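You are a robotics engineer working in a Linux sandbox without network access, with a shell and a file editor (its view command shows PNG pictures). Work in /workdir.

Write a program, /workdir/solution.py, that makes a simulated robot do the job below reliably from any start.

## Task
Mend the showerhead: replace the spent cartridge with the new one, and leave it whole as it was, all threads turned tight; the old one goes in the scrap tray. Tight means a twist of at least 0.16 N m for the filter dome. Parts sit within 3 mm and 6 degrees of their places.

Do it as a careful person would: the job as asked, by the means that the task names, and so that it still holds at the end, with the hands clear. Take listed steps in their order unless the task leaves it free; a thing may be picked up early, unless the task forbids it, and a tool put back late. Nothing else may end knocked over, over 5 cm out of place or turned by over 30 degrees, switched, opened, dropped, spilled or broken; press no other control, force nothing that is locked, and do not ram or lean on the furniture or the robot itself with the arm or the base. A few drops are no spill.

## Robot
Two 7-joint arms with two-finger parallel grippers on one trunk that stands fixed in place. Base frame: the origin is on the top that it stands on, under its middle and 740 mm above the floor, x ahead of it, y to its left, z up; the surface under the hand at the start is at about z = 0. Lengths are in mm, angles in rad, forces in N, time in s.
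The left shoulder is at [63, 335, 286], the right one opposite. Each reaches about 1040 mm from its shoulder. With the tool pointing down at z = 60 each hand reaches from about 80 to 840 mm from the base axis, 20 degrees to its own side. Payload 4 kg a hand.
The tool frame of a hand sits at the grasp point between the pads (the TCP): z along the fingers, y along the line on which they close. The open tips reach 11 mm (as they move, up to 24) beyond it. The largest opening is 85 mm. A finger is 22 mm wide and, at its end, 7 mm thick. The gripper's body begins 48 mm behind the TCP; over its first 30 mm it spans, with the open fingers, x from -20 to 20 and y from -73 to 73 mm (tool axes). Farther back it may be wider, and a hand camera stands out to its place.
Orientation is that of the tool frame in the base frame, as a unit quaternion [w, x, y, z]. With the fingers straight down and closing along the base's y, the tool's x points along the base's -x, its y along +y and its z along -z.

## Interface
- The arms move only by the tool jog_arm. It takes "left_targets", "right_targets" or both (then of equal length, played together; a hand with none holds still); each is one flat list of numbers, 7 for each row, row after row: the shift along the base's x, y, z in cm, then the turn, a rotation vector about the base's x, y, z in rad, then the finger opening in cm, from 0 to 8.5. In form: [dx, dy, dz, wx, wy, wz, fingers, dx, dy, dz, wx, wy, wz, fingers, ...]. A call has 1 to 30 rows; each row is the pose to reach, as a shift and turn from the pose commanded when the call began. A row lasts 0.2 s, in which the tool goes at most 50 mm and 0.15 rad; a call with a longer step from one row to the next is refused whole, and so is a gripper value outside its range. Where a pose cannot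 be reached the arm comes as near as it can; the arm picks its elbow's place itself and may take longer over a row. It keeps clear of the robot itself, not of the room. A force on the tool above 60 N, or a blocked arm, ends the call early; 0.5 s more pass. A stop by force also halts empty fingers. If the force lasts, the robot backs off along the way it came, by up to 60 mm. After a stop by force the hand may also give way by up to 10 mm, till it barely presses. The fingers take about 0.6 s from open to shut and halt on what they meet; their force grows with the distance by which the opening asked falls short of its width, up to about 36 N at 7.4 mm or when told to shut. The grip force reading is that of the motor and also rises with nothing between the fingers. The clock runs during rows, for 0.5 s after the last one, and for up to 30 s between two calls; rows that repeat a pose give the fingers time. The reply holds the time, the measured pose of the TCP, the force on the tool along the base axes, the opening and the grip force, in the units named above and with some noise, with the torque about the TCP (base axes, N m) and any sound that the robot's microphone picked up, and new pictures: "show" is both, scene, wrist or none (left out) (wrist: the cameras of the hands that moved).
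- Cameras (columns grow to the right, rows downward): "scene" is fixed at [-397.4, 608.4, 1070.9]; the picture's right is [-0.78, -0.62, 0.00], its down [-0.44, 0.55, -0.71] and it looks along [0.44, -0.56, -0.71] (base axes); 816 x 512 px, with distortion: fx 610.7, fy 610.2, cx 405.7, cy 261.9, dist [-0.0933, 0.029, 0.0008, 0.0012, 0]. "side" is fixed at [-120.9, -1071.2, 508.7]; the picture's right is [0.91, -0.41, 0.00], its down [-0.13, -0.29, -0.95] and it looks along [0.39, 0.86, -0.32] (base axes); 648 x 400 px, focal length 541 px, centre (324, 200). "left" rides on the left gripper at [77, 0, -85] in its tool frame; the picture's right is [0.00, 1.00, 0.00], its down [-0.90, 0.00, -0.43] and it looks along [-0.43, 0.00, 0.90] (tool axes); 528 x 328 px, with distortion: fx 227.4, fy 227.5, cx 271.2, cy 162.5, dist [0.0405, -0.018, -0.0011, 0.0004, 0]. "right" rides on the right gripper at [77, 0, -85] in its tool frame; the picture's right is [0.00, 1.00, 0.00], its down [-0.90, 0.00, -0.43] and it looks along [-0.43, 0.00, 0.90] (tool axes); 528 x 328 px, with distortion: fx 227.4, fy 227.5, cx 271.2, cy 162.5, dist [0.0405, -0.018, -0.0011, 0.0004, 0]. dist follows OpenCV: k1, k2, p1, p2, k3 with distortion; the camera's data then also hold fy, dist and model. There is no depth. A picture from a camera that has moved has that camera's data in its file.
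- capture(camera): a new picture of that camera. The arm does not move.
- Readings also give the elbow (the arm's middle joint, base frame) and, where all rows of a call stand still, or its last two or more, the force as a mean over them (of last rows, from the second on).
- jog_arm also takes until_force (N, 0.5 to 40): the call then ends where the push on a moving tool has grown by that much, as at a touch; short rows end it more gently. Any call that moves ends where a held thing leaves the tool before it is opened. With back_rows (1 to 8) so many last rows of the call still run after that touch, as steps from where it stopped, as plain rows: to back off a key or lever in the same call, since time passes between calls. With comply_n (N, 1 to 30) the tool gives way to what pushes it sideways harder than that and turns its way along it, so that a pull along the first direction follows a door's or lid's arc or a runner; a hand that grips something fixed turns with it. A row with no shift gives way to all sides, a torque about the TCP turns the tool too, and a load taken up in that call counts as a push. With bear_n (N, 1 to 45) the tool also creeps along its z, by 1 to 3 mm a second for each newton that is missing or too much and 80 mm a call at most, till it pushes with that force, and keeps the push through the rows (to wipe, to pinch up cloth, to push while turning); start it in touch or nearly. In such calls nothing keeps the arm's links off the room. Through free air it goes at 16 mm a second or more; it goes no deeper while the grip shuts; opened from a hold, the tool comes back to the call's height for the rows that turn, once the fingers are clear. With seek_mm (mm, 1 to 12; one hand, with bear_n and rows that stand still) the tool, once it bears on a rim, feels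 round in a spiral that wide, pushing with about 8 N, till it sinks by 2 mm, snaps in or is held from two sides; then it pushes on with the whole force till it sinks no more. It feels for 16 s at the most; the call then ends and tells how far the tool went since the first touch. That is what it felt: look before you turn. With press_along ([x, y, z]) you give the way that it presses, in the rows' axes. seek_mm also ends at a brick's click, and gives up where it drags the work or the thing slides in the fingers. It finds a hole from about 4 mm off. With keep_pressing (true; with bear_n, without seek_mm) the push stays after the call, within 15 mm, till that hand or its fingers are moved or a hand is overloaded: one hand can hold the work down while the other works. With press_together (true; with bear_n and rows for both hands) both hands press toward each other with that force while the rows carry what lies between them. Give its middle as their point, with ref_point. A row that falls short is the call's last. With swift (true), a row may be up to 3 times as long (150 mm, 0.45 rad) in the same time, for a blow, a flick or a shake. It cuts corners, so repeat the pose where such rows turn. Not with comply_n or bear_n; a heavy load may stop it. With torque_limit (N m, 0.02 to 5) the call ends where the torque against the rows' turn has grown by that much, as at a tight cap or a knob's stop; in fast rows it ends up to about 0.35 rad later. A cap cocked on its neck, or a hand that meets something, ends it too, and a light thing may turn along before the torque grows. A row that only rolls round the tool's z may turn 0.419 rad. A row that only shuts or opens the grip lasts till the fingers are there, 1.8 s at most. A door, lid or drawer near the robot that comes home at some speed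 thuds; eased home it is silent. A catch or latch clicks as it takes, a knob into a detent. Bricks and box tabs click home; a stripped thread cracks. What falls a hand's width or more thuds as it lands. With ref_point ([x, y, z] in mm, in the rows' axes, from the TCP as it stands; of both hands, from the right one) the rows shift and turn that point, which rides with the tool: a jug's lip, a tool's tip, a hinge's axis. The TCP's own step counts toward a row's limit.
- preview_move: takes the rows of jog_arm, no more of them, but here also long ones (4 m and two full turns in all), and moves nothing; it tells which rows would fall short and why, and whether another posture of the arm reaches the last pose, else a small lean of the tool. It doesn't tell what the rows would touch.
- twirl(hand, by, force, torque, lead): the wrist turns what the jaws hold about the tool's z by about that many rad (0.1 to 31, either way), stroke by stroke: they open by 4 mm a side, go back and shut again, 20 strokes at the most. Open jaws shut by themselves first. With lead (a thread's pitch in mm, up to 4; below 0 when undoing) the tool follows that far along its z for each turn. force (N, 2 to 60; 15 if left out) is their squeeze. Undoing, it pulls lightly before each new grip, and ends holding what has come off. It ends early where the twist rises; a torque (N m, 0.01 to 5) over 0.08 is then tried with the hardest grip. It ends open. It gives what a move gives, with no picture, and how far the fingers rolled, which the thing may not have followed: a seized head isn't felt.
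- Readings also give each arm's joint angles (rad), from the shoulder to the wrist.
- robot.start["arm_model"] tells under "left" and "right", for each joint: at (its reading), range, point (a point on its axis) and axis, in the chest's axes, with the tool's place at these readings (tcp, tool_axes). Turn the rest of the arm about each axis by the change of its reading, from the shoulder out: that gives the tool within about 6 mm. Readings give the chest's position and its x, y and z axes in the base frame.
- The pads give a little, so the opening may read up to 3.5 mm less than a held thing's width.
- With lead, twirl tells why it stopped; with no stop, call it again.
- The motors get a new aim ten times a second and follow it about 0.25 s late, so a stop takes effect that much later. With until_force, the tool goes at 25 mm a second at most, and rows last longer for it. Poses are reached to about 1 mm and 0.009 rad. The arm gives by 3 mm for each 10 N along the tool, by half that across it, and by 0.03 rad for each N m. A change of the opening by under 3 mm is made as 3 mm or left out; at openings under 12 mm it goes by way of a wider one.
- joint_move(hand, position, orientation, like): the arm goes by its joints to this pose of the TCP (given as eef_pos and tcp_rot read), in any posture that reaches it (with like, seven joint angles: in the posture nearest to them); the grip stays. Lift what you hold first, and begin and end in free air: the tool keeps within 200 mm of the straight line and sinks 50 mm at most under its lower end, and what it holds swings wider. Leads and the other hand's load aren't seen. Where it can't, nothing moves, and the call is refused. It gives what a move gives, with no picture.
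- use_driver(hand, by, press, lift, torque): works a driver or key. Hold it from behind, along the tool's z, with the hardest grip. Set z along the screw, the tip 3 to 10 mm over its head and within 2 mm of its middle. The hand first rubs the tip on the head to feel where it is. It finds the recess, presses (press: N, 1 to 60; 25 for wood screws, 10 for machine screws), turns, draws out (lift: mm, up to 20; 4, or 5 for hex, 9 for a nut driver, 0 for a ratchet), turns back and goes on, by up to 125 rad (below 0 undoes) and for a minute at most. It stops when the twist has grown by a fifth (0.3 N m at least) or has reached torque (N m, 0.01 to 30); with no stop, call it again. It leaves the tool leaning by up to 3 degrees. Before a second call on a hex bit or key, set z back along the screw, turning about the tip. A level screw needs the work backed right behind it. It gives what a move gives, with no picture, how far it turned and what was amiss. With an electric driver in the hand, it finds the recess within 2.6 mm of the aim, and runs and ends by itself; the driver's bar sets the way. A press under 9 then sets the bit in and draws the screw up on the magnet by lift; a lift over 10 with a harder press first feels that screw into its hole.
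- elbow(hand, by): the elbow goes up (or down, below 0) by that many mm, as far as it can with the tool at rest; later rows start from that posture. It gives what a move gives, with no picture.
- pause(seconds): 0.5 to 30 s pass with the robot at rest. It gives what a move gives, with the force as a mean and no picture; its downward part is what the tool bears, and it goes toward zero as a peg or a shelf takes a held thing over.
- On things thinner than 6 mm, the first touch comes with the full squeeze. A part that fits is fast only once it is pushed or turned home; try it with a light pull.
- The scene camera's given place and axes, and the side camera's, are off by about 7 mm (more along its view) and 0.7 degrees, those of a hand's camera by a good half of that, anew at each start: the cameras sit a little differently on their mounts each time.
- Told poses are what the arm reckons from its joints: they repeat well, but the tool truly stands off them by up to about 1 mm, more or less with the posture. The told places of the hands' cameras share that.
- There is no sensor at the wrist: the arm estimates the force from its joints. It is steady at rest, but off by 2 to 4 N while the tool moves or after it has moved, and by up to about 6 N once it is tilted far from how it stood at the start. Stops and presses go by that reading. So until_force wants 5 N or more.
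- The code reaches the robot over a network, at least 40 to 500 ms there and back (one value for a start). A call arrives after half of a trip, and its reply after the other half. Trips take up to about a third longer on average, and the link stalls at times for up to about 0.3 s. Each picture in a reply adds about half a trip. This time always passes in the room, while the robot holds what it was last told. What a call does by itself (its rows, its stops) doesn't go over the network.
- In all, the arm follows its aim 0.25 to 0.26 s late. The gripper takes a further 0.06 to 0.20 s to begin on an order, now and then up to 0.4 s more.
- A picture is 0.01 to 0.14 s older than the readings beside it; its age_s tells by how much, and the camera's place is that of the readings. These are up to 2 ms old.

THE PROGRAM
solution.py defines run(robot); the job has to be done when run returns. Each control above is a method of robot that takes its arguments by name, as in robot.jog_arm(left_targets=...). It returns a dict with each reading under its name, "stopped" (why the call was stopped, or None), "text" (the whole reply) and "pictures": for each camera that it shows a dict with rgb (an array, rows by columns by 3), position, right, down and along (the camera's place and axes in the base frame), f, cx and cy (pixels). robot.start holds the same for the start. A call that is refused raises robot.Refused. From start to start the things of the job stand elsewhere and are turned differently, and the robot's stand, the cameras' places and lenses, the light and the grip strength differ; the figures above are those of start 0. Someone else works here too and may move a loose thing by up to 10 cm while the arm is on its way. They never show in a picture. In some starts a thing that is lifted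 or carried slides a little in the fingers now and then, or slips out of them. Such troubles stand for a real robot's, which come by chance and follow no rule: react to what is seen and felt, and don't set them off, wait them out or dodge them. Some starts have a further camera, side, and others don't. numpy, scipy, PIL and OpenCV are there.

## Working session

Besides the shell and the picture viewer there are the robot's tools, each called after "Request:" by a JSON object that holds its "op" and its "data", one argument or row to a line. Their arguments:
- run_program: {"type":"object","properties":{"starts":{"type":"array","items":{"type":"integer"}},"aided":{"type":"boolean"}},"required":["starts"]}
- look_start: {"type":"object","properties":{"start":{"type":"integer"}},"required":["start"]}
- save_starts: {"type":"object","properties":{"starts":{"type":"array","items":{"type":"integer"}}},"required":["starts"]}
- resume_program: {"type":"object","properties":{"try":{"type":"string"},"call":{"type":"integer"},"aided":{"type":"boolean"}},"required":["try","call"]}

Start 0 reads:
time_s: 0.0
left_eef_pos: [456.1, -56.4, 363.1]
left_tcp_rot: [-0.001, 0.0, 1.0, 0.0]
left_ft_force: [0.2, 0.0, 0.0]
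left_moment: [-0.01, 0.03, 0.01]
left_gripper_width: 85.1
left_grip_force: 0.2
left_joint angles: [0.55, 0.668, -0.572, 0.806, 0.347, 1.74, 2.183]
left_elbow: [284.0, 200.0, 618.1]
right_eef_pos: [431.2, -626.6, 290.0]
right_tcp_rot: [-0.002, -0.002, 1.0, 0.0]
right_ft_force: [0.0, 0.0, 0.0]
right_moment: [0.0, 0.0, -0.01]
right_gripper_width: 85.1
right_grip_force: 0.0
right_joint angles: [-0.435, 0.424, 0.37, 1.395, -0.148, 1.356, -2.328]
right_elbow: [216.1, -408.8, 668.0]
chest position: [-0.0, -0.2, 286.0]
chest axes: [[1.0, 0.0, 0.0], [0.0, 1.0, 0.0], [0.0, 0.0, 1.0]]
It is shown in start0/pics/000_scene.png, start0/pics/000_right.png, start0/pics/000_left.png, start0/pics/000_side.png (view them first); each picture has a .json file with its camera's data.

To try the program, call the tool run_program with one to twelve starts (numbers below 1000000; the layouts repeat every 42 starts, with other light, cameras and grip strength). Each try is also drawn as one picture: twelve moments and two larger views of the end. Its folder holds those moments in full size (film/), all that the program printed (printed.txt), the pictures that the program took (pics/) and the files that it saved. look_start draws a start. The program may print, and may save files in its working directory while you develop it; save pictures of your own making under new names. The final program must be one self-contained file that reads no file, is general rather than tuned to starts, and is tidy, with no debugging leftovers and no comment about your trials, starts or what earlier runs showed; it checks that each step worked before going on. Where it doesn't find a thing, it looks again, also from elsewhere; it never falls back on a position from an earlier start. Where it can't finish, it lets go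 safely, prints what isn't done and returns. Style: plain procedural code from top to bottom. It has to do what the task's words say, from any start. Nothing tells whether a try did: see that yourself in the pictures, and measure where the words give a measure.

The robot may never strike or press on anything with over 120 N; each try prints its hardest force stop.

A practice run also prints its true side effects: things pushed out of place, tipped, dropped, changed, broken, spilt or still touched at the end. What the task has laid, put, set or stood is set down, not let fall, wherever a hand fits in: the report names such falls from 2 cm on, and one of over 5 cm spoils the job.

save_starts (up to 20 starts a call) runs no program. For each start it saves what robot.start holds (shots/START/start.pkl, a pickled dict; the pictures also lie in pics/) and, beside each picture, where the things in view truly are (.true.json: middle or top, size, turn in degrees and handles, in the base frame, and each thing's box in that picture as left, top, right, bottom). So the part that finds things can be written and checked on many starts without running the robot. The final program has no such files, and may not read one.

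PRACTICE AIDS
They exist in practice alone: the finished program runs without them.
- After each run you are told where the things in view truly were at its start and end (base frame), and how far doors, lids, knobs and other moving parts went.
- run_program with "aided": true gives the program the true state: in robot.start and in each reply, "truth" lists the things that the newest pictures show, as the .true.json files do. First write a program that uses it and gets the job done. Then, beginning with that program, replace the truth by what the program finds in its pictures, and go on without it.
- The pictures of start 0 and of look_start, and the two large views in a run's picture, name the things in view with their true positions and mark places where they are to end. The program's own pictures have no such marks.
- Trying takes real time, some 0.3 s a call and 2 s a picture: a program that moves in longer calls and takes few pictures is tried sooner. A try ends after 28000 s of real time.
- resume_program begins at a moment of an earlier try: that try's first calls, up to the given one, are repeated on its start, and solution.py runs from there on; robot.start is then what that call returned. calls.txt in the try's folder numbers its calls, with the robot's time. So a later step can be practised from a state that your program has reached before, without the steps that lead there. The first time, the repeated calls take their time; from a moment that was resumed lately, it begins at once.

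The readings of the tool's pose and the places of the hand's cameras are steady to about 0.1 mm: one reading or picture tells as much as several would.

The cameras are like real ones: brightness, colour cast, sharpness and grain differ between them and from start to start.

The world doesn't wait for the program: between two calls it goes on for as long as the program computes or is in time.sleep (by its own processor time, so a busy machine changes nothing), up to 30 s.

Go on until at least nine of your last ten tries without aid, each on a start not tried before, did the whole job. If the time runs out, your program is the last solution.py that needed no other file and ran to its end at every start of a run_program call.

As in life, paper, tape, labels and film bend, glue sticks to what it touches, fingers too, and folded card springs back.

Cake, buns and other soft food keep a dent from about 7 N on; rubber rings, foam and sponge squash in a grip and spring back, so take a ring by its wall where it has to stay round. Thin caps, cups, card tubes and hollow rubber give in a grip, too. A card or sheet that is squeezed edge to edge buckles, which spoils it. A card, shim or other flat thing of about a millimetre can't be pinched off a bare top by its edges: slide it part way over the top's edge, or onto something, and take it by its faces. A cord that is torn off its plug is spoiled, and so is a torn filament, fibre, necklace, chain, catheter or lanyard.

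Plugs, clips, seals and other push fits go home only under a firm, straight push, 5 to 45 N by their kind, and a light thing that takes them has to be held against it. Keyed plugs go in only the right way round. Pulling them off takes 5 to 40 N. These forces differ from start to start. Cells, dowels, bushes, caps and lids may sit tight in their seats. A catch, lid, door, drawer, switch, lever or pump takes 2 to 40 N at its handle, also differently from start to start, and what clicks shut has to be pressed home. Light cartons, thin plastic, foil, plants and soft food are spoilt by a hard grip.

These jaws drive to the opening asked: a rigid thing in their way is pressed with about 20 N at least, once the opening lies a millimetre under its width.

```bash
cd /workdir; ls -laR . | head -50; cat start0/pics/*.json; nproc; python3 -V
```

```text
.:
total 16
drwxr-xr-x  4 agent agent 4096 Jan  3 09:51 .
drwxr-xr-x 22 root  root  4096 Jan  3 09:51 ..
drwxr-xr-x  2 agent agent 4096 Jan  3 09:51 pics
drwxr-xr-x  3 agent agent 4096 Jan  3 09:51 start0

./pics:
total 8
drwxr-xr-x 2 agent agent 4096 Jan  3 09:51 .
drwxr-xr-x 4 agent agent 4096 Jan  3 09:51 ..

./start0:
total 12
drwxr-xr-x 3 agent agent 4096 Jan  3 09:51 .
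drwxr-xr-x 4 agent agent 4096 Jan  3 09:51 ..
drwxr-xr-x 2 agent agent 4096 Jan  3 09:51 pics

./start0/pics:
total 1420
drwxr-xr-x 2 agent agent   4096 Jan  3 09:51 .
drwxr-xr-x 3 agent agent   4096 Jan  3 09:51 ..
-rw-r--r-- 1 agent agent    270 Jan  1  1970 000_left.json
-rw-r--r-- 1 agent agent 234902 Jan  1  1970 000_left.png
-rw-r--r-- 1 agent agent    272 Jan  1  1970 000_right.json
-rw-r--r-- 1 agent agent 224300 Jan  1  1970 000_right.png
-rw-r--r-- 1 agent agent    273 Jan  1  1970 000_scene.json
-rw-r--r-- 1 agent agent 568449 Jan  1  1970 000_scene.png
-rw-r--r-- 1 agent agent    196 Jan  1  1970 000_side.json
-rw-r--r-- 1 agent agent 394544 Jan  1  1970 000_side.png
{"position": [378.8, -57.5, 447.6], "right": [0.001, 1.0, -0.001], "down": [0.9035, -0.0005, 0.4285], "along": [0.4285, -0.0013, -0.9035], "f": 227.4, "cx": 271.2, "cy": 162.5, "fy": 227.5, "dist": [0.0405, -0.018, -0.0011, 0.0004, 0], "model": "radial", "age_s": 0.038}{"position": [354.8, -626.8, 373.7], "right": [-0.0029, 1.0, -0.0018], "down": [0.9049, 0.0034, 0.4254], "along": [0.4255, -0.0003, -0.905], "f": 227.4, "cx": 271.2, "cy": 162.5, "fy": 227.5, "dist": [0.0405, -0.018, -0.0011, 0.0004, 0], "model": "radial", "age_s": 0.053}{"position": [-397.4, 608.4, 1070.9], "right": [-0.7846, -0.62, 0.0], "down": [-0.4379, 0.5542, -0.7078], "along": [0.4388, -0.5554, -0.7064], "f": 610.7, "cx": 405.7, "cy": 261.9, "fy": 610.2, "dist": [-0.0933, 0.029, 0.0008, 0.0012, 0], "model": "radial", "age_s": 0.025}{"position": [-120.9, -1071.2, 508.7], "right": [0.9125, -0.4091, 0.0], "down": [-0.1302, -0.2906, -0.948], "along": [0.3878, 0.865, -0.3184], "f": 540.7, "cx": 324.0, "cy": 200.0, "age_s": 0.033}2
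Python 3.13.15
```

View /workdir/start0/pics/000_scene.png

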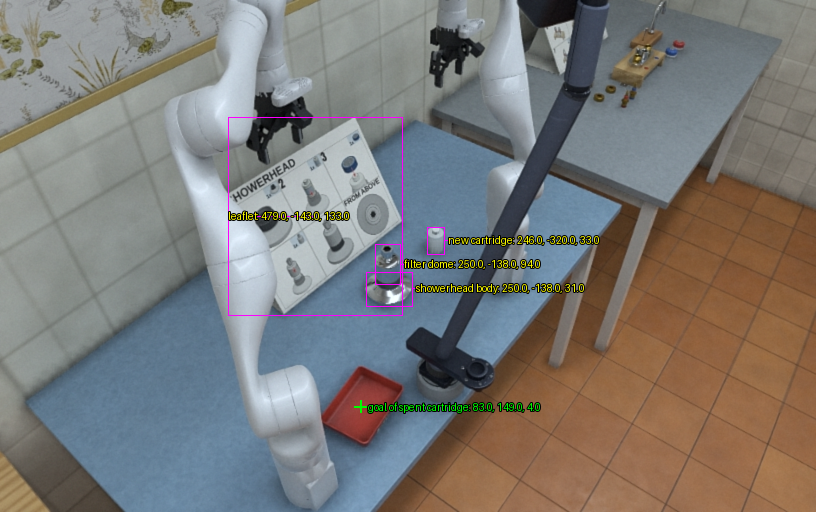

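View /workdir/start0/pics/000_right.png

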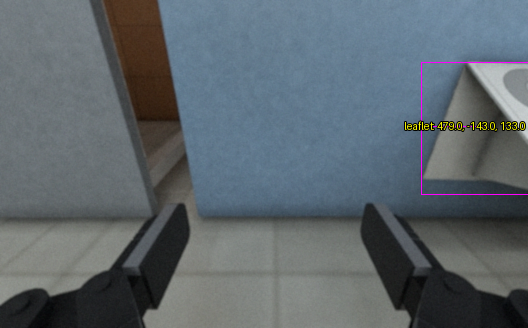

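View /workdir/start0/pics/000_left.png

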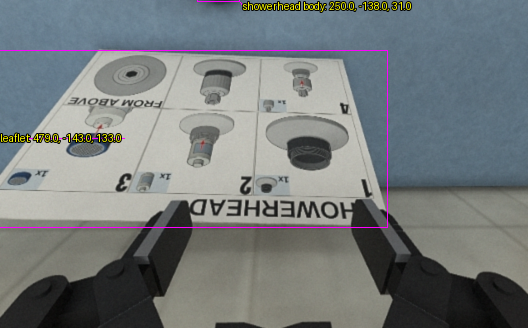

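View /workdir/start0/pics/000_side.png

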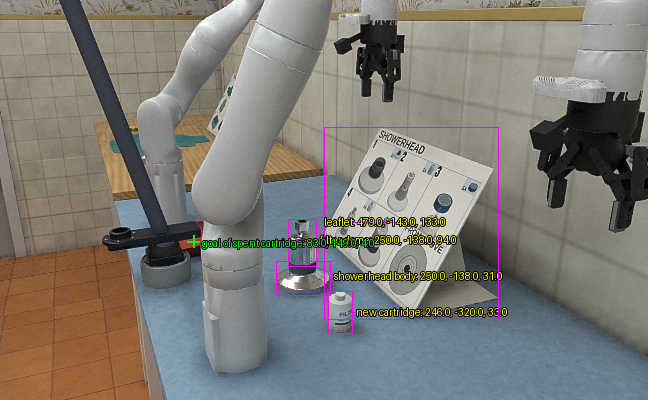

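Request:
{"op": "save_starts", "data": {
  "starts": [0,1,2,3,4,5,6,7,8,9,10,11,12,13,14,15,16,17,18,19]
}}

```text
shots/0: start.pkl, pics/000_scene.true.json, pics/000_right.true.json, pics/000_left.true.json, pics/000_side.true.json
shots/1: start.pkl, pics/000_scene.true.json, pics/000_right.true.json, pics/000_left.true.json, pics/000_side.true.json
shots/2: start.pkl, pics/000_scene.true.json, pics/000_right.true.json, pics/000_left.true.json, pics/000_side.true.json
shots/3: start.pkl, pics/000_scene.true.json, pics/000_right.true.json, pics/000_left.true.json, pics/000_side.true.json
shots/4: start.pkl, pics/000_scene.true.json, pics/000_right.true.json, pics/000_left.true.json, pics/000_side.true.json
shots/5: start.pkl, pics/000_scene.true.json, pics/000_right.true.json, pics/000_left.true.json, pics/000_side.true.json
shots/6: start.pkl, pics/000_scene.true.json, pics/000_right.true.json, pics/000_left.true.json, pics/000_side.true.json
shots/7: start.pkl, pics/000_scene.true.json, pics/000_right.true.json, pics/000_left.true.json, pics/000_side.true.json
shots/8: start.pkl, pics/000_scene.true.json, pics/000_right.true.json, pics/000_left.true.json, pics/000_side.true.json
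shots/9: start.pkl, pics/000_scene.true.json, pics/000_right.true.json, pics/000_left.true.json, pics/000_side.true.json
shots/10: start.pkl, pics/000_scene.true.json, pics/000_right.true.json, pics/000_left.true.json, pics/000_side.true.json
shots/11: start.pkl, pics/000_scene.true.json, pics/000_right.true.json, pics/000_left.true.json, pics/000_side.true.json
shots/12: start.pkl, pics/000_scene.true.json, pics/000_right.true.json, pics/000_left.true.json, pics/000_side.true.json
shots/13: start.pkl, pics/000_scene.true.json, pics/000_right.true.json, pics/000_left.true.json, pics/000_side.true.json
shots/14: start.pkl, pics/000_scene.true.json, pics/000_right.true.json, pics/000_left.true.json, pics/000_side.true.json
shots/15: start.pkl, pics/000_scene.true.json, pics/000_right.true.json, pics/000_left.true.json, pics/000_side.true.json
shots/16: start.pkl, pics/000_scene.true.json, pics/000_right.true.json, pics/000_left.true.json, pics/000_side.true.json
shots/17: start.pkl, pics/000_scene.true.json, pics/000_right.true.json, pics/000_left.true.json, pics/000_side.true.json
shots/18: start.pkl, pics/000_scene.true.json, pics/000_right.true.json, pics/000_left.true.json, pics/000_side.true.json
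shots/19: start.pkl, pics/000_scene.true.json, pics/000_right.true.json, pics/000_left.true.json, pics/000_side.true.json
```

```bash
cd /workdir; ls -R shots | head -40; cat shots/0/*.true.json shots/0/pics/*.true.json
```

```text
shots:
0
1
10
11
12
13
14
15
16
17
18
19
2
3
4
5
6
7
8
9

shots/0:
pics
start.pkl

shots/0/pics:
000_left.json
000_left.png
000_left.true.json
000_right.json
000_right.png
000_right.true.json
000_scene.json
000_scene.png
000_scene.true.json
000_side.json
000_side.png
000_side.true.json

{"time_s": 0.0, "things": [{"name": "showerhead body", "centre": [250.0, -138.0, 31.0], "size": [110.0, 110.0, 62.0], "yaw": -102.0, "tilt": 0, "foot_top_z": [0.0, 62.0], "box": [197, -9, 239, 1]}, {"name": "new cartridge", "centre": [246.0, -320.0, 33.0], "size": [41.0, 41.0, 66.0], "yaw": 23.0, "tilt": 0, "foot_top_z": [0.0, 66.0]}, {"name": "filter dome", "centre": [250.0, -138.0, 94.0], "size": [56.0, 56.0, 83.0], "yaw": -102.0, "tilt": 0, "foot_top_z": [52.0, 135.0]}, {"name": "shower scrap", "top": [83.0, 149.0, 4.0], "size": [136.0, 96.0], "yaw": -82.0}, {"name": "leaflet", "centre": [479.0, -143.0, 133.0], "size": [420.0, 193.0, 265.0], "yaw": -92.0, "tilt": 0, "foot_top_z": [0.0, 265.0], "box": [-4, 50, 387, 227]}]}{"time_s": 0.0, "things": [{"name": "showerhead body", "centre": [250.0, -138.0, 31.0], "size": [110.0, 110.0, 62.0], "yaw": -102.0, "tilt": 0, "foot_top_z": [0.0, 62.0]}, {"name": "new cartridge", "centre": [246.0, -320.0, 33.0], "size": [41.0, 41.0, 66.0], "yaw": 23.0, "tilt": 0, "foot_top_z": [0.0, 66.0]}, {"name": "filter dome", "centre": [250.0, -138.0, 94.0], "size": [56.0, 56.0, 83.0], "yaw": -102.0, "tilt": 0, "foot_top_z": [52.0, 135.0]}, {"name": "shower scrap", "top": [83.0, 149.0, 4.0], "size": [136.0, 96.0], "yaw": -82.0}, {"name":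 "leaflet", "centre": [479.0, -143.0, 133.0], "size": [420.0, 193.0, 265.0], "yaw": -92.0, "tilt": 0, "foot_top_z": [0.0, 265.0], "box": [421, 62, 547, 194]}]}{"time_s": 0.0, "things": [{"name": "showerhead body", "centre": [250.0, -138.0, 31.0], "size": [110.0, 110.0, 62.0], "yaw": -102.0, "tilt": 0, "foot_top_z": [0.0, 62.0], "box": [366, 272, 412, 306]}, {"name": "new cartridge", "centre": [246.0, -320.0, 33.0], "size": [41.0, 41.0, 66.0], "yaw": 23.0, "tilt": 0, "foot_top_z": [0.0, 66.0], "box": [427, 227, 444, 254]}, {"name": "filter dome", "centre": [250.0, -138.0, 94.0], "size": [56.0, 56.0, 83.0], "yaw": -102.0, "tilt": 0, "foot_top_z": [52.0, 135.0], "box": [375, 244, 400, 284]}, {"name": "shower scrap", "top": [83.0, 149.0, 4.0], "size": [136.0, 96.0], "yaw": -82.0}, {"name": "leaflet", "centre": [479.0, -143.0, 133.0], "size": [420.0, 193.0, 265.0], "yaw": -92.0, "tilt": 0, "foot_top_z": [0.0, 265.0], "box": [228, 117, 402, 315]}]}{"time_s": 0.0, "things": [{"name": "showerhead body", "centre": [250.0, -138.0, 31.0], "size": [110.0, 110.0, 62.0], "yaw": -102.0, "tilt": 0, "foot_top_z": [0.0, 62.0], "box": [276, 261, 330, 295]}, {"name": "new cartridge", "centre": [246.0, -320.0, 33.0], "size": [41.0, 41.0, 66.0], "yaw": 23.0, "tilt": 0, "foot_top_z": [0.0, 66.0], "box": [328, 291, 352, 333]}, {"name": "filter dome", "centre": [250.0, -138.0, 94.0], "size": [56.0, 56.0, 83.0], "yaw": -102.0, "tilt": 0, "foot_top_z": [52.0, 135.0], "box": [288, 219, 316, 266]}, {"name": "shower scrap", "top": [83.0, 149.0, 4.0], "size": [136.0, 96.0], "yaw": -82.0}, {"name": "leaflet", "centre": [479.0, -143.0, 133.0], "size": [420.0, 193.0, 265.0], "yaw": -92.0, "tilt": 0, "foot_top_z": [0.0, 265.0], "box": [324, 127, 498, 319]}]}cat: 'shots/0/*.true.json': No such file or directory
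```

Request:
{"op": "save_starts", "data": {
  "starts": [20,21,22,23,24,25,26,27,28,29,30,31,32,33,34,35,36,37,38,39]
}}

```text
shots/20: start.pkl, pics/000_scene.true.json, pics/000_right.true.json, pics/000_left.true.json, pics/000_side.true.json
shots/21: start.pkl, pics/000_scene.true.json, pics/000_right.true.json, pics/000_left.true.json, pics/000_side.true.json
shots/22: start.pkl, pics/000_scene.true.json, pics/000_right.true.json, pics/000_left.true.json, pics/000_side.true.json
shots/23: start.pkl, pics/000_scene.true.json, pics/000_right.true.json, pics/000_left.true.json, pics/000_side.true.json
shots/24: start.pkl, pics/000_scene.true.json, pics/000_right.true.json, pics/000_left.true.json, pics/000_side.true.json
shots/25: start.pkl, pics/000_scene.true.json, pics/000_right.true.json, pics/000_left.true.json, pics/000_side.true.json
shots/26: start.pkl, pics/000_scene.true.json, pics/000_right.true.json, pics/000_left.true.json, pics/000_side.true.json
shots/27: start.pkl, pics/000_scene.true.json, pics/000_right.true.json, pics/000_left.true.json, pics/000_side.true.json
shots/28: start.pkl, pics/000_scene.true.json, pics/000_right.true.json, pics/000_left.true.json, pics/000_side.true.json
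shots/29: start.pkl, pics/000_scene.true.json, pics/000_right.true.json, pics/000_left.true.json, pics/000_side.true.json
shots/30: start.pkl, pics/000_scene.true.json, pics/000_right.true.json, pics/000_left.true.json, pics/000_side.true.json
shots/31: start.pkl, pics/000_scene.true.json, pics/000_right.true.json, pics/000_left.true.json, pics/000_side.true.json
shots/32: start.pkl, pics/000_scene.true.json, pics/000_right.true.json, pics/000_left.true.json, pics/000_side.true.json
shots/33: start.pkl, pics/000_scene.true.json, pics/000_right.true.json, pics/000_left.true.json, pics/000_side.true.json
shots/34: start.pkl, pics/000_scene.true.json, pics/000_right.true.json, pics/000_left.true.json, pics/000_side.true.json
shots/35: start.pkl, pics/000_scene.true.json, pics/000_right.true.json, pics/000_left.true.json, pics/000_side.true.json
shots/36: start.pkl, pics/000_scene.true.json, pics/000_right.true.json, pics/000_left.true.json, pics/000_side.true.json
shots/37: start.pkl, pics/000_scene.true.json, pics/000_right.true.json, pics/000_left.true.json, pics/000_side.true.json
shots/38: start.pkl, pics/000_scene.true.json, pics/000_right.true.json, pics/000_left.true.json, pics/000_side.true.json
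shots/39: start.pkl, pics/000_scene.true.json, pics/000_right.true.json, pics/000_left.true.json, pics/000_side.true.json
```

Request:
{"op": "save_starts", "data": {
  "starts": [40,41,42,43,44,45,84,85,126,127]
}}

```text
shots/40: start.pkl, pics/000_scene.true.json, pics/000_right.true.json, pics/000_left.true.json, pics/000_side.true.json
shots/41: start.pkl, pics/000_scene.true.json, pics/000_right.true.json, pics/000_left.true.json, pics/000_side.true.json
shots/42: start.pkl, pics/000_scene.true.json, pics/000_right.true.json, pics/000_left.true.json, pics/000_side.true.json
shots/43: start.pkl, pics/000_scene.true.json, pics/000_right.true.json, pics/000_left.true.json, pics/000_side.true.json
shots/44: start.pkl, pics/000_scene.true.json, pics/000_right.true.json, pics/000_left.true.json, pics/000_side.true.json
shots/45: start.pkl, pics/000_scene.true.json, pics/000_right.true.json, pics/000_left.true.json, pics/000_side.true.json
shots/84: start.pkl, pics/000_scene.true.json, pics/000_right.true.json, pics/000_left.true.json, pics/000_side.true.json
shots/85: start.pkl, pics/000_scene.true.json, pics/000_right.true.json, pics/000_left.true.json, pics/000_side.true.json
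shots/126: start.pkl, pics/000_scene.true.json, pics/000_right.true.json, pics/000_left.true.json, pics/000_side.true.json
shots/127: start.pkl, pics/000_scene.true.json, pics/000_right.true.json, pics/000_left.true.json, pics/000_side.true.json
```

```bash
cd /workdir; cat > /tmp/a.py <<'E'
import pickle,json,glob,os
import numpy as np
np.set_printoptions(suppress=True,linewidth=200)
s=pickle.load(open('shots/0/start.pkl','rb'))
for k,v in s.items():
    if k=='pictures':
        for c,p in v.items(): print(c,{a:(b if a!='rgb' else b.shape) for a,b in p.items()})
    else: print(k,repr(v))
for i in sorted(int(d) for d in os.listdir('shots')):
    s=pickle.load(open(f'shots/{i}/start.pkl','rb'))
    t=json.load(open(f'shots/{i}/pics/000_scene.true.json'))['things']
    print(i,list(s['pictures']),s['left_eef_pos'],s['right_eef_pos'],s['pictures']['scene']['position'])
    print('    ',' | '.join(f"{x['name'][:8]} {[int(a) for a in x.get('centre',x.get('top'))]} {[int(a) for a in x['size']]} {int(x['yaw'])}" for x in t))
E
python3 /tmp/a.py
```

```text
stopped None
text 'time_s: 0.0\nleft_eef_pos: [456.1, -56.4, 363.1]\nleft_tcp_rot: [-0.001, 0.0, 1.0, 0.0]\nleft_ft_force: [0.2, 0.0, 0.0]\nleft_moment: [-0.01, 0.03, 0.01]\nleft_gripper_width: 85.1\nleft_grip_force: 0.2\nleft_joint angles: [0.55, 0.668, -0.572, 0.806, 0.347, 1.74, 2.183]\nleft_elbow: [284.0, 200.0, 618.1]\nright_eef_pos: [431.2, -626.6, 290.0]\nright_tcp_rot: [-0.002, -0.002, 1.0, 0.0]\nright_ft_force: [0.0, 0.0, 0.0]\nright_moment: [0.0, 0.0, -0.01]\nright_gripper_width: 85.1\nright_grip_force: 0.0\nright_joint angles: [-0.435, 0.424, 0.37, 1.395, -0.148, 1.356, -2.328]\nright_elbow: [216.1, -408.8, 668.0]\nchest position: [-0.0, -0.2, 286.0]\nchest axes: [[1.0, 0.0, 0.0], [0.0, 1.0, 0.0], [0.0, 0.0, 1.0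]]'
time_s 0.0
left_eef_pos [456.1, -56.4, 363.1]
left_tcp_rot [-0.001, 0.0, 1.0, 0.0]
left_ft_force [0.2, 0.0, 0.0]
left_moment [-0.01, 0.03, 0.01]
left_gripper_width 85.1
left_grip_force 0.2
left_joint angles [0.55, 0.668, -0.572, 0.806, 0.347, 1.74, 2.183]
left_elbow [284.0, 200.0, 618.1]
right_eef_pos [431.2, -626.6, 290.0]
right_tcp_rot [-0.002, -0.002, 1.0, 0.0]
right_ft_force [0.0, 0.0, 0.0]
right_moment [0.0, 0.0, -0.01]
right_gripper_width 85.1
right_grip_force 0.0
right_joint angles [-0.435, 0.424, 0.37, 1.395, -0.148, 1.356, -2.328]
right_elbow [216.1, -408.8, 668.0]
chest position [-0.0, -0.2, 286.0]
chest axes [[1.0, 0.0, 0.0], [0.0, 1.0, 0.0], [0.0, 0.0, 1.0]]
scene {'position': array([-397.4,  608.4, 1070.9]), 'right': array([-0.7846, -0.62  ,  0.    ]), 'down': array([-0.4379,  0.5542, -0.7078]), 'along': array([ 0.4388, -0.5554, -0.7064]), 'f': 610.7, 'cx': 405.7, 'cy': 261.9, 'fy': 610.2, 'dist': array([-0.0933,  0.029 ,  0.0008,  0.0012,  0.    ]), 'model': 'radial', 'age_s': 0.025, 'rgb': (512, 816, 3)}
right {'position': array([ 354.8, -626.8,  373.7]), 'right': array([-0.0029,  1.    , -0.0018]), 'down': array([0.9049, 0.0034, 0.4254]), 'along': array([ 0.4255, -0.0003, -0.905 ]), 'f': 227.4, 'cx': 271.2, 'cy': 162.5, 'fy': 227.5, 'dist': array([ 0.0405, -0.018 , -0.0011,  0.0004,  0.    ]), 'model': 'radial', 'age_s': 0.053, 'rgb': (328, 528, 3)}
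left {'position': array([378.8, -57.5, 447.6]), 'right': array([ 0.001,  1.   , -0.001]), 'down': array([ 0.9035, -0.0005,  0.4285]), 'along': array([ 0.4285, -0.0013, -0.9035]), 'f': 227.4, 'cx': 271.2, 'cy': 162.5, 'fy': 227.5, 'dist': array([ 0.0405, -0.018 , -0.0011,  0.0004,  0.    ]), 'model': 'radial', 'age_s': 0.038, 'rgb': (328, 528, 3)}
side {'position': array([ -120.9, -1071.2,   508.7]), 'right': array([ 0.9125, -0.4091,  0.    ]), 'down': array([-0.1302, -0.2906, -0.948 ]), 'along': array([ 0.3878,  0.865 , -0.3184]), 'f': 540.7, 'cx': 324.0, 'cy': 200.0, 'age_s': 0.033, 'rgb': (400, 648, 3)}
arm_model {'left': {'at': [0.55048, 0.66916, -0.57264, 0.80599, 0.34697, 1.7394, 2.18323], 'range': [[-3.05433, 3.05433], [-2.19911, 2.19911], [-3.05433, 3.05433], [0.03491, 2.53073], [-3.05433, 3.05433], [-2.04204, 2.04204], [-3.05433, 3.05433]], 'point': [[60.0, 330.0, -128.3], [62.8, 334.6, 0.0], [177.4, 271.7, 165.0], [283.5, 200.3, 332.2], [396.6, 29.1, 369.1], [456.5, -56.5, 386.8], [456.1, -56.6, 219.4]], 'axis': [[0.0, 0.0, -1.0], [0.5231, 0.8523, 0.0], [0.5287, -0.3245, 0.7843], [0.8018, 0.4941, -0.3361], [0.567, -0.8066, 0.1669], [0.8182, 0.5749, -0.0009], [-0.0013, 0.0002, -1.0]], 'slides': [False, False, False, False, False, False, False], 'tcp': [456.0, -56.5, 77.3], 'tool_axes': [[-1.0, -0.0001, 0.0013], [-0.0001, 1.0, 0.0002], [-0.0013, 0.0002, -1.0]]}, 'right': {'at': [-0.43546, 0.42342, 0.37071, 1.39399, -0.14905, 1.35542, -2.32897], 'range': [[-3.05433, 3.05433], [-2.19911, 2.19911], [-3.05433, 3.05433], [0.03491, 2.53073], [-3.05433, 3.05433], [-2.04204, 2.04204], [-3.05433, 3.05433]], 'point': [[60.0, -330.0, -128.3], [57.7, -334.9, 0.0], [133.4, -377.1, 191.8], [216.2, -409.1, 382.7], [361.0, -551.8, 336.6], [432.5, -626.6, 313.7], [431.8, -626.5, 146.2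]], 'axis': [[0.0, 0.0, 1.0], [0.4218, 0.9067, 0.0], [-0.3725, 0.1733, -0.9117], [0.6925, 0.7059, -0.1488], [-0.6737, 0.7066, 0.2166], [0.7232, 0.6907, -0.0039], [0.0048, 0.0006, 1.0]], 'slides': [False, False, False, False, False, False, False], 'tcp': [431.2, -626.6, 4.2], 'tool_axes': [[-1.0, -0.0042, 0.0048], [-0.0042, 1.0, -0.0006], [-0.0048, -0.0006, -1.0]]}}
0 ['scene', 'right', 'left', 'side'] [456.1, -56.4, 363.1] [431.2, -626.6, 290.0] [-397.4  608.4 1070.9]
     showerhe [250, -138, 31] [110, 110, 62] -102 | new cart [246, -320, 33] [41, 41, 66] 23 | filter d [250, -138, 94] [56, 56, 83] -102 | shower s [83, 149, 4] [136, 96] -82 | leaflet [479, -143, 133] [420, 193, 265] -92
1 ['scene', 'right', 'left', 'side'] [457.0, -50.2, 364.4] [370.5, -505.4, 350.9] [ 38.2 237.1 832.3]
     showerhe [234, -347, 31] [110, 110, 62] 85 | new cart [216, -167, 33] [41, 41, 66] -175 | filter d [234, -347, 94] [56, 56, 83] 85 | shower s [218, -569, 4] [136, 96] 100 | scrap tr [218, -569, 15] [150, 110, 30] 100
2 ['scene', 'right', 'left', 'side'] [466.0, 279.3, 262.0] [440.3, -132.1, 348.3] [ 472.6 -557.3  733. ]
     showerhe [179, 33, 31] [110, 110, 62] 106 | new cart [12, 208, 33] [41, 41, 66] 86 | filter d [179, 33, 94] [56, 56, 83] 106 | shower s [129, -155, 4] [136, 96] 65
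3 ['scene', 'right', 'left', 'side'] [455.7, -62.1, 363.0] [402.2, -423.8, 318.7] [565.4 288.3 786.9]
     showerhe [120, -129, 31] [110, 110, 62] 31 | new cart [152, 112, 33] [41, 41, 66] 158 | filter d [120, -129, 94] [56, 56, 83] 31 | shower s [264, -329, 4] [136, 96] 132 | scrap tr [264, -329, 15] [150, 110, 30] 132
4 ['scene', 'right', 'left', 'side'] [536.1, 86.7, 296.8] [378.2, -261.5, 332.9] [-663.9 -480.7  799.9]
     showerhe [190, -30, 31] [110, 110, 62] -89 | new cart [161, -217, 33] [41, 41, 66] 180 | filter d [190, -30, 94] [56, 56, 83] -89 | shower s [172, 124, 4] [136, 96] -92 | leaflet [420, -61, 133] [420, 193, 265] -108
5 ['scene', 'right', 'left', 'side'] [458.6, 33.7, 364.3] [517.8, -452.8, 314.4] [-751.5  725.3 1379.6]
     showerhe [145, -49, 31] [110, 110, 62] -35 | new cart [41, -173, 33] [41, 41, 66] 108 | filter d [145, -49, 94] [56, 56, 83] -35 | shower s [77, 165, 4] [136, 96] -71 | leaflet [373, -67, 133] [420, 193, 265] -85
6 ['scene', 'right', 'left', 'side'] [458.8, 20.9, 364.5] [374.0, -393.2, 332.2] [-32.8 450.6 803.8]
     showerhe [247, -112, 31] [110, 110, 62] -73 | new cart [162, -258, 33] [41, 41, 66] 161 | filter d [247, -112, 94] [56, 56, 83] -73 | shower s [133, 139, 4] [136, 96] -76 | leaflet [498, -230, 133] [420, 193, 265] -101
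7 ['scene', 'right', 'left', 'side'] [480.8, 524.5, 256.9] [369.4, 69.5, 317.7] [ 332.6 1108.9  606.2]
     showerhe [327, 244, 31] [110, 110, 62] -103 | new cart [229, 122, 33] [41, 41, 66] 119 | filter d [327, 244, 94] [56, 56, 83] -103 | shower s [293, 475, 4] [136, 96] -119 | leaflet [497, 69, 133] [420, 193, 265] -126 | scrap tr [293, 475, 15] [150, 110, 30] -119
8 ['scene', 'right', 'left', 'side'] [438.2, 139.3, 270.4] [485.5, -318.2, 273.3] [-250.2  287.5  794.6]
     showerhe [181, -29, 31] [110, 110, 62] -53 | new cart [236, -170, 33] [41, 41, 66] -43 | filter d [181, -29, 94] [56, 56, 83] -53 | shower s [251, 153, 4] [136, 96] -89 | leaflet [481, -128, 133] [420, 193, 265] -72 | scrap tr [251, 153, 15] [150, 110, 30] -89
9 ['scene', 'right', 'left', 'side'] [543.3, -12.3, 288.5] [386.2, -494.4, 300.9] [-85.1 102.3 872.4]
     showerhe [185, -236, 31] [110, 110, 62] 70 | new cart [312, -303, 33] [41, 41, 66] -154 | filter d [185, -236, 94] [56, 56, 83] 70 | shower s [210, -506, 4] [136, 96] 83 | scrap tr [210, -506, 15] [150, 110, 30] 83
10 ['scene', 'right', 'left', 'side'] [437.4, 142.6, 326.1] [490.7, -233.6, 306.1] [-236.8  440.   723.9]
     showerhe [203, -1, 31] [110, 110, 62] -88 | new cart [177, -162, 33] [41, 41, 66] -9 | filter d [203, -1, 94] [56, 56, 83] -88 | shower s [261, 158, 4] [136, 96] -98 | leaflet [486, -64, 133] [420, 193, 265] -82 | scrap tr [261, 158, 15] [150, 110, 30] -98
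11 ['scene', 'right', 'left', 'side'] [399.1, 483.2, 297.0] [375.2, 23.4, 308.2] [ 405.9 -504.7  752.4]
     showerhe [132, 92, 31] [110, 110, 62] 61 | new cart [1, 175, 33] [41, 41, 66] -2 | filter d [132, 92, 94] [56, 56, 83] 61 | shower s [133, -107, 4] [136, 96] 108 | scrap tr [133, -107, 15] [150, 110, 30] 108
12 ['scene', 'right', 'left', 'side'] [537.8, -76.5, 288.0] [440.3, -583.4, 323.2] [-157.5  173.4  906.1]
     showerhe [8, -178, 31] [110, 110, 62] -109 | new cart [225, -433, 33] [41, 41, 66] 129 | filter d [8, -178, 94] [56, 56, 83] -109 | shower s [179, -153, 4] [136, 96] -111 | leaflet [388, -90, 133] [420, 193, 265] -88
13 ['scene', 'right', 'left', 'side'] [394.5, 510.0, 297.1] [451.4, 87.1, 291.4] [-115.  1103.9  640.9]
     showerhe [221, 301, 31] [110, 110, 62] -128 | new cart [21, 115, 33] [41, 41, 66] -136 | filter d [221, 301, 94] [56, 56, 83] -128 | shower s [185, 565, 4] [136, 96] -51 | leaflet [464, 234, 133] [420, 193, 265] -97 | scrap tr [185, 565, 15] [150, 110, 30] -51
14 ['scene', 'right', 'left', 'side'] [433.7, 618.7, 329.1] [372.4, 52.0, 329.2] [-507.6  -46.7  965.2]
     showerhe [294, 304, 31] [110, 110, 62] -124 | new cart [99, 224, 33] [41, 41, 66] 125 | filter d [294, 304, 94] [56, 56, 83] -124 | shower s [425, 534, 4] [136, 96] -157 | leaflet [533, 180, 133] [420, 193, 265] -127 | scrap tr [425, 534, 15] [150, 110, 30] -157
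15 ['scene', 'right', 'left', 'side'] [448.5, 371.7, 263.9] [374.2, -38.1, 353.4] [-153.7 -364.6  827.8]
     showerhe [231, 40, 31] [110, 110, 62] -52 | new cart [57, -84, 33] [41, 41, 66] -120 | filter d [231, 40, 94] [56, 56, 83] -52 | shower s [217, 227, 4] [136, 96] -75 | leaflet [496, 18, 133] [420, 193, 265] -95 | scrap tr [217, 227, 15] [150, 110, 30] -75
16 ['scene', 'right', 'left', 'side'] [364.3, 95.2, 350.6] [500.5, -211.8, 276.4] [402.7 517.8 808.7]
     showerhe [222, -8, 31] [110, 110, 62] -81 | new cart [124, -254, 33] [41, 41, 66] -18 | filter d [222, -8, 94] [56, 56, 83] -81 | shower s [250, 210, 4] [136, 96] -97 | leaflet [465, 87, 133] [420, 193, 265] -97 | scrap tr [250, 210, 15] [150, 110, 30] -97
17 ['scene', 'right', 'left', 'side'] [455.4, -66.9, 364.1] [414.9, -634.4, 349.2] [-101.9  -18.5  793.9]
     showerhe [103, -148, 31] [110, 110, 62] -146 | new cart [248, -148, 33] [41, 41, 66] 66 | filter d [103, -148, 94] [56, 56, 83] -146 | shower s [231, 33, 4] [136, 96] -70 | leaflet [446, -16, 133] [420, 193, 265] -91 | scrap tr [231, 33, 15] [150, 110, 30] -70
18 ['scene', 'right', 'left', 'side'] [458.4, 36.8, 364.6] [480.3, -523.5, 264.2] [-834.7 -895.4 1306.4]
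     showerhe [144, -50, 31] [110, 110, 62] -61 | new cart [100, -229, 33] [41, 41, 66] 149 | filter d [144, -50, 94] [56, 56, 83] -61 | leaflet [452, -20, 133] [420, 193, 265] -110
19 ['scene', 'right', 'left', 'side'] [411.1, 629.9, 290.7] [451.2, 86.8, 256.1] [-109.5 -386.6 1177.7]
     showerhe [195, 330, 31] [110, 110, 62] 55 | new cart [32, 172, 33] [41, 41, 66] -137 | filter d [195, 330, 94] [56, 56, 83] 55 | shower s [196, 16, 4] [136, 96] 122 | scrap tr [196, 16, 15] [150, 110, 30] 122
20 ['scene', 'right', 'left', 'side'] [362.3, 101.5, 349.9] [552.1, -383.6, 267.9] [-120.7  365.6  927.3]
     showerhe [224, -44, 31] [110, 110, 62] -127 | new cart [235, -164, 33] [41, 41, 66] -158 | filter d [224, -44, 94] [56, 56, 83] -127 | shower s [110, 175, 4] [136, 96] -84 | leaflet [430, -135, 133] [420, 193, 265] -92 | scrap tr [110, 175, 15] [150, 110, 30] -84
21 ['scene', 'right', 'left', 'side'] [458.7, -28.5, 364.1] [392.9, -544.0, 300.3] [-117.6  328.5  917.7]
     showerhe [220, -243, 31] [110, 110, 62] -63 | new cart [99, -44, 33] [41, 41, 66] -116 | filter d [220, -243, 94] [56, 56, 83] -63 | shower s [210, 161, 4] [136, 96] -118 | leaflet [458, 4, 133] [420, 193, 265] -78
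22 ['scene', 'right', 'left', 'side'] [459.1, 12.4, 364.8] [434.6, -432.4, 289.8] [-161.6  298.6  868.9]
     showerhe [204, -58, 31] [110, 110, 62] -127 | new cart [209, -267, 33] [41, 41, 66] 1 | filter d [204, -58, 94] [56, 56, 83] -127 | shower s [156, 143, 4] [136, 96] -83 | leaflet [492, 7, 133] [420, 193, 265] -84
23 ['scene', 'right', 'left', 'side'] [400.4, 603.8, 363.4] [373.8, 40.4, 324.5] [ -41.5 -323.8  891. ]
     showerhe [31, 171, 31] [110, 110, 62] -114 | new cart [107, -29, 33] [41, 41, 66] 151 | filter d [31, 171, 94] [56, 56, 83] -114 | shower s [183, 133, 4] [136, 96] -83 | leaflet [430, 150, 133] [420, 193, 265] -82 | scrap tr [183, 133, 15] [150, 110, 30] -83
24 ['scene', 'right', 'left', 'side'] [369.4, -71.0, 364.3] [433.4, -453.3, 295.7] [-588.7 -595.9 1110.7]
     showerhe [97, -172, 31] [110, 110, 62] -69 | new cart [245, -1, 33] [41, 41, 66] 71 | filter d [97, -172, 94] [56, 56, 83] -69 | shower s [74, 183, 4] [136, 96] -87 | leaflet [440, -37, 133] [420, 193, 265] -99
25 ['scene', 'right', 'left', 'side'] [455.4, -65.8, 364.4] [404.0, -419.8, 360.7] [-476.6 -600.7  616. ]
     showerhe [150, -98, 31] [110, 110, 62] -58 | new cart [54, -232, 33] [41, 41, 66] -90 | filter d [150, -98, 94] [56, 56, 83] -58 | shower s [273, 152, 4] [136, 96] -101 | leaflet [385, -227, 133] [420, 193, 265] -101
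26 ['scene', 'right', 'left', 'side'] [539.6, 63.3, 285.3] [468.9, -274.8, 355.1] [ -36.6 -420.1  877.1]
     showerhe [160, -47, 31] [110, 110, 62] -16 | new cart [230, -238, 33] [41, 41, 66] 9 | filter d [160, -47, 94] [56, 56, 83] -16 | shower s [253, 222, 4] [136, 96] -76 | leaflet [502, 6, 133] [420, 193, 265] -86 | scrap tr [253, 222, 15] [150, 110, 30] -76
27 ['scene', 'right', 'left', 'side'] [457.1, 51.8, 364.1] [469.9, -498.7, 283.9] [-184.4  256.1  927.7]
     showerhe [260, -78, 31] [110, 110, 62] -133 | new cart [223, -331, 33] [41, 41, 66] -141 | filter d [260, -78, 94] [56, 56, 83] -133 | shower s [144, 154, 4] [136, 96] -89 | leaflet [477, -76, 133] [420, 193, 265] -89
28 ['scene', 'right', 'left', 'side'] [457.5, -44.7, 364.6] [476.6, -498.5, 279.3] [-215.3  460.7  803.4]
     showerhe [211, -147, 31] [110, 110, 62] -139 | new cart [213, -23, 33] [41, 41, 66] -160 | filter d [211, -147, 94] [56, 56, 83] -139 | shower s [93, 158, 4] [136, 96] -96 | leaflet [451, 8, 133] [420, 193, 265] -87
29 ['scene', 'right', 'left', 'side'] [395.6, 235.3, 294.6] [372.3, -51.0, 294.9] [-317.3 -401.5  748. ]
     showerhe [243, 49, 31] [110, 110, 62] -142 | new cart [50, -151, 33] [41, 41, 66] 83 | filter d [243, 49, 94] [56, 56, 83] -142 | shower s [219, 238, 4] [136, 96] -102 | leaflet [504, -86, 133] [420, 193, 265] -101 | scrap tr [219, 238, 15] [150, 110, 30] -102
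30 ['scene', 'right', 'left', 'side'] [463.2, 539.5, 309.3] [374.8, 34.9, 348.7] [ 539.  -533.1  620.4]
     showerhe [118, 155, 31] [110, 110, 62] 84 | new cart [174, 314, 33] [41, 41, 66] 156 | filter d [118, 155, 94] [56, 56, 83] 84 | shower s [169, -97, 4] [136, 96] 97 | scrap tr [169, -97, 15] [150, 110, 30] 97
31 ['scene', 'right', 'left', 'side'] [369.7, -68.8, 364.3] [415.5, -508.3, 300.6] [-262.2  286.7  816.3]
     showerhe [129, -185, 31] [110, 110, 62] -80 | new cart [196, -394, 33] [41, 41, 66] -46 | filter d [129, -185, 94] [56, 56, 83] -80 | shower s [189, 70, 4] [136, 96] -118 | leaflet [407, -299, 133] [420, 193, 265] -85 | scrap tr [189, 70, 15] [150, 110, 30] -118
32 ['scene', 'right', 'left', 'side'] [418.0, 521.8, 282.2] [453.2, 77.7, 322.5] [ -25.1 -503.1  742.6]
     showerhe [54, 188, 31] [110, 110, 62] 14 | new cart [249, 327, 33] [41, 41, 66] 64 | filter d [54, 188, 94] [56, 56, 83] 14 | shower s [157, -76, 4] [136, 96] 63
33 ['scene', 'right', 'left', 'side'] [459.6, -7.1, 364.4] [401.3, -436.7, 344.1] [-681.8 -793.2 1367.3]
     showerhe [221, -170, 31] [110, 110, 62] -162 | new cart [191, -347, 33] [41, 41, 66] 78 | filter d [221, -170, 94] [56, 56, 83] -162 | shower s [149, 127, 4] [136, 96] -58 | leaflet [474, -163, 133] [420, 193, 265] -107
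34 ['scene', 'right', 'left', 'side'] [414.8, 592.3, 290.3] [374.3, 39.9, 363.5] [ 584.3 -447.9  765.7]
     showerhe [71, 143, 31] [110, 110, 62] 47 | new cart [170, 282, 33] [41, 41, 66] 45 | filter d [71, 143, 94] [56, 56, 83] 47 | shower s [90, -169, 4] [136, 96] 119
35 ['scene', 'right', 'left', 'side'] [369.2, -70.4, 364.0] [420.2, -536.4, 335.3] [-65.7 441.2 745.9]
     showerhe [184, -176, 31] [110, 110, 62] -103 | new cart [178, -337, 33] [41, 41, 66] 79 | filter d [184, -176, 94] [56, 56, 83] -103 | shower s [158, 51, 4] [136, 96] -49 | leaflet [503, -142, 133] [420, 193, 265] -101 | scrap tr [158, 51, 15] [150, 110, 30] -49
36 ['scene', 'right', 'left', 'side'] [458.9, -30.1, 364.6] [417.9, -449.0, 315.3] [-245.6  323.4  787. ]
     showerhe [174, -145, 31] [110, 110, 62] -47 | new cart [231, 5, 33] [41, 41, 66] -165 | filter d [174, -145, 94] [56, 56, 83] -47 | shower s [188, 141, 4] [136, 96] -85 | leaflet [457, -19, 133] [420, 193, 265] -89
37 ['scene', 'right', 'left', 'side'] [457.9, -48.5, 364.6] [442.6, -475.4, 256.1] [-294.1  372.1  794.1]
     showerhe [201, -182, 31] [110, 110, 62] -148 | new cart [210, -52, 33] [41, 41, 66] -150 | filter d [201, -182, 94] [56, 56, 83] -148 | shower s [110, 167, 4] [136, 96] -89 | leaflet [399, -1, 133] [420, 193, 265] -92
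38 ['scene', 'right', 'left', 'side'] [458.8, 25.3, 364.5] [467.3, -488.4, 346.4] [-262.6  302.7  889.2]
     showerhe [153, -59, 31] [110, 110, 62] -137 | new cart [135, -249, 33] [41, 41, 66] -172 | filter d [153, -59, 94] [56, 56, 83] -137 | shower s [153, 158, 4] [136, 96] -109 | leaflet [448, -22, 133] [420, 193, 265] -80
39 ['scene', 'right', 'left', 'side'] [399.0, 537.1, 345.1] [373.3, 48.6, 235.4] [ 17.9 -76.2 791.1]
     showerhe [289, 190, 31] [110, 110, 62] -118 | new cart [174, 136, 33] [41, 41, 66] 137 | filter d [289, 190, 94] [56, 56, 83] -118 | shower s [372, 458, 4] [136, 96] -170 | leaflet [482, 76, 133] [420, 193, 265] -134 | scrap tr [372, 458, 15] [150, 110, 30] -170
40 ['scene', 'right', 'left', 'side'] [407.1, 632.9, 287.6] [375.4, 22.5, 318.5] [ 888.6  963.7 1025. ]
     showerhe [77, 165, 31] [110, 110, 62] 60 | new cart [243, 168, 33] [41, 41, 66] -169 | filter d [77, 165, 94] [56, 56, 83] 60 | shower s [181, -70, 4] [136, 96] 60 | scrap tr [181, -70, 15] [150, 110, 30] 60
41 ['scene', 'right', 'left', 'side'] [542.4, -33.7, 288.8] [424.1, -621.8, 265.4] [-39.1 350.7 847.9]
     showerhe [29, -150, 31] [110, 110, 62] -66 | new cart [251, -223, 33] [41, 41, 66] 32 | filter d [29, -150, 94] [56, 56, 83] -66 | shower s [152, 52, 4] [136, 96] -123 | leaflet [419, -36, 133] [420, 193, 265] -90
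42 ['scene', 'right', 'left', 'side'] [458.8, -15.3, 363.6] [468.9, -529.6, 275.6] [-279.8  345.1  863.2]
     showerhe [250, -138, 31] [110, 110, 62] -102 | new cart [246, -320, 33] [41, 41, 66] 23 | filter d [250, -138, 94] [56, 56, 83] -102 | shower s [83, 149, 4] [136, 96] -82 | leaflet [479, -143, 133] [420, 193, 265] -92
43 ['scene', 'right', 'left', 'side'] [459.4, -15.0, 364.5] [419.2, -466.4, 358.7] [-128.3 -907.6  796.2]
     showerhe [234, -347, 31] [110, 110, 62] 85 | new cart [216, -167, 33] [41, 41, 66] -175 | filter d [234, -347, 94] [56, 56, 83] 85 | shower s [218, -569, 4] [136, 96] 100 | scrap tr [218, -569, 15] [150, 110, 30] 100
44 ['scene', 'right', 'left', 'side'] [482.3, 400.6, 352.7] [450.9, -88.4, 291.0] [1134.2 -718.5 1289.8]
     showerhe [179, 33, 31] [110, 110, 62] 106 | new cart [12, 208, 33] [41, 41, 66] 86 | filter d [179, 33, 94] [56, 56, 83] 106 | shower s [129, -155, 4] [136, 96] 65 | scrap tr [129, -155, 15] [150, 110, 30] 65
45 ['scene', 'right', 'left', 'side'] [460.0, -1.9, 364.7] [486.7, -577.1, 294.1] [426.6 484.  712.9]
     showerhe [120, -129, 31] [110, 110, 62] 31 | new cart [152, 112, 33] [41, 41, 66] 158 | filter d [120, -129, 94] [56, 56, 83] 31 | shower s [264, -329, 4] [136, 96] 132 | scrap tr [264, -329, 15] [150, 110, 30] 132
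84 ['scene', 'right', 'left', 'side'] [455.0, -67.0, 364.6] [464.4, -486.0, 254.6] [-403.1  614.9 1058.3]
     showerhe [250, -138, 31] [110, 110, 62] -102 | new cart [246, -320, 33] [41, 41, 66] 23 | filter d [250, -138, 94] [56, 56, 83] -102 | shower s [83, 150, 4] [136, 96] -82 | leaflet [479, -143, 133] [420, 193, 265] -92
85 ['scene', 'right', 'left', 'side'] [457.5, -43.6, 364.6] [399.6, -591.8, 339.7] [  435.9 -1030.5   686.1]
     showerhe [234, -347, 31] [110, 110, 62] 85 | new cart [216, -167, 33] [41, 41, 66] -175 | filter d [234, -347, 94] [56, 56, 83] 85 | shower s [218, -569, 4] [136, 96] 100 | scrap tr [218, -569, 15] [150, 110, 30] 100
126 ['scene', 'right', 'left', 'side'] [452.1, -85.1, 254.9] [437.7, -461.4, 325.5] [-204.   545.   713.2]
     showerhe [250, -138, 31] [110, 110, 62] -102 | new cart [246, -320, 33] [41, 41, 66] 23 | filter d [250, -138, 94] [56, 56, 83] -102 | shower s [83, 150, 4] [136, 96] -82 | leaflet [479, -143, 133] [420, 193, 265] -92
127 ['scene', 'right', 'left', 'side'] [459.1, -25.7, 364.6] [428.8, -446.4, 315.3] [  889.4 -1351.7  1265.8]
     showerhe [234, -347, 31] [110, 110, 62] 85 | new cart [216, -167, 33] [41, 41, 66] -175 | filter d [234, -347, 94] [56, 56, 83] 85 | shower s [218, -569, 4] [136, 96] 100 | scrap tr [218, -569, 15] [150, 110, 30] 100
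```

```bash
cd /workdir; mkdir -p v; cat > /tmp/m.py <<'E'
import sys
from PIL import Image, ImageDraw
def sheet(paths,out,cols,w,labels=None):
    ims=[Image.open(p).convert('RGB') for p in paths]
    h=max(int(i.height*w/i.width) for i in ims)
    rows=(len(ims)+cols-1)//cols
    S=Image.new('RGB',(cols*w,rows*h))
    for k,i in enumerate(ims):
        i=i.resize((w,int(i.height*w/i.width)),Image.LANCZOS)
        ImageDraw.Draw(i).text((4,4),labels[k] if labels else paths[k][-30:],fill=(255,255,0))
        S.paste(i,((k%cols)*w,(k//cols)*h))
    S.save(out)
if __name__=='__main__':
    sheet(sys.argv[4:],sys.argv[1],int(sys.argv[2]),int(sys.argv[3]))
E
cp /tmp/m.py /workdir/sheet.py
python3 sheet.py v/s1.png 3 660 $(for i in 1 2 3 4 5 6 7 8 9 10 11 12; do echo shots/$i/pics/000_scene.png; done)
python3 sheet.py v/s2.png 3 660 $(for i in 1 2 3 4 5 6 7 8 9 10 11 12; do echo shots/$i/pics/000_side.png; done)
```

```text
(no output)
```

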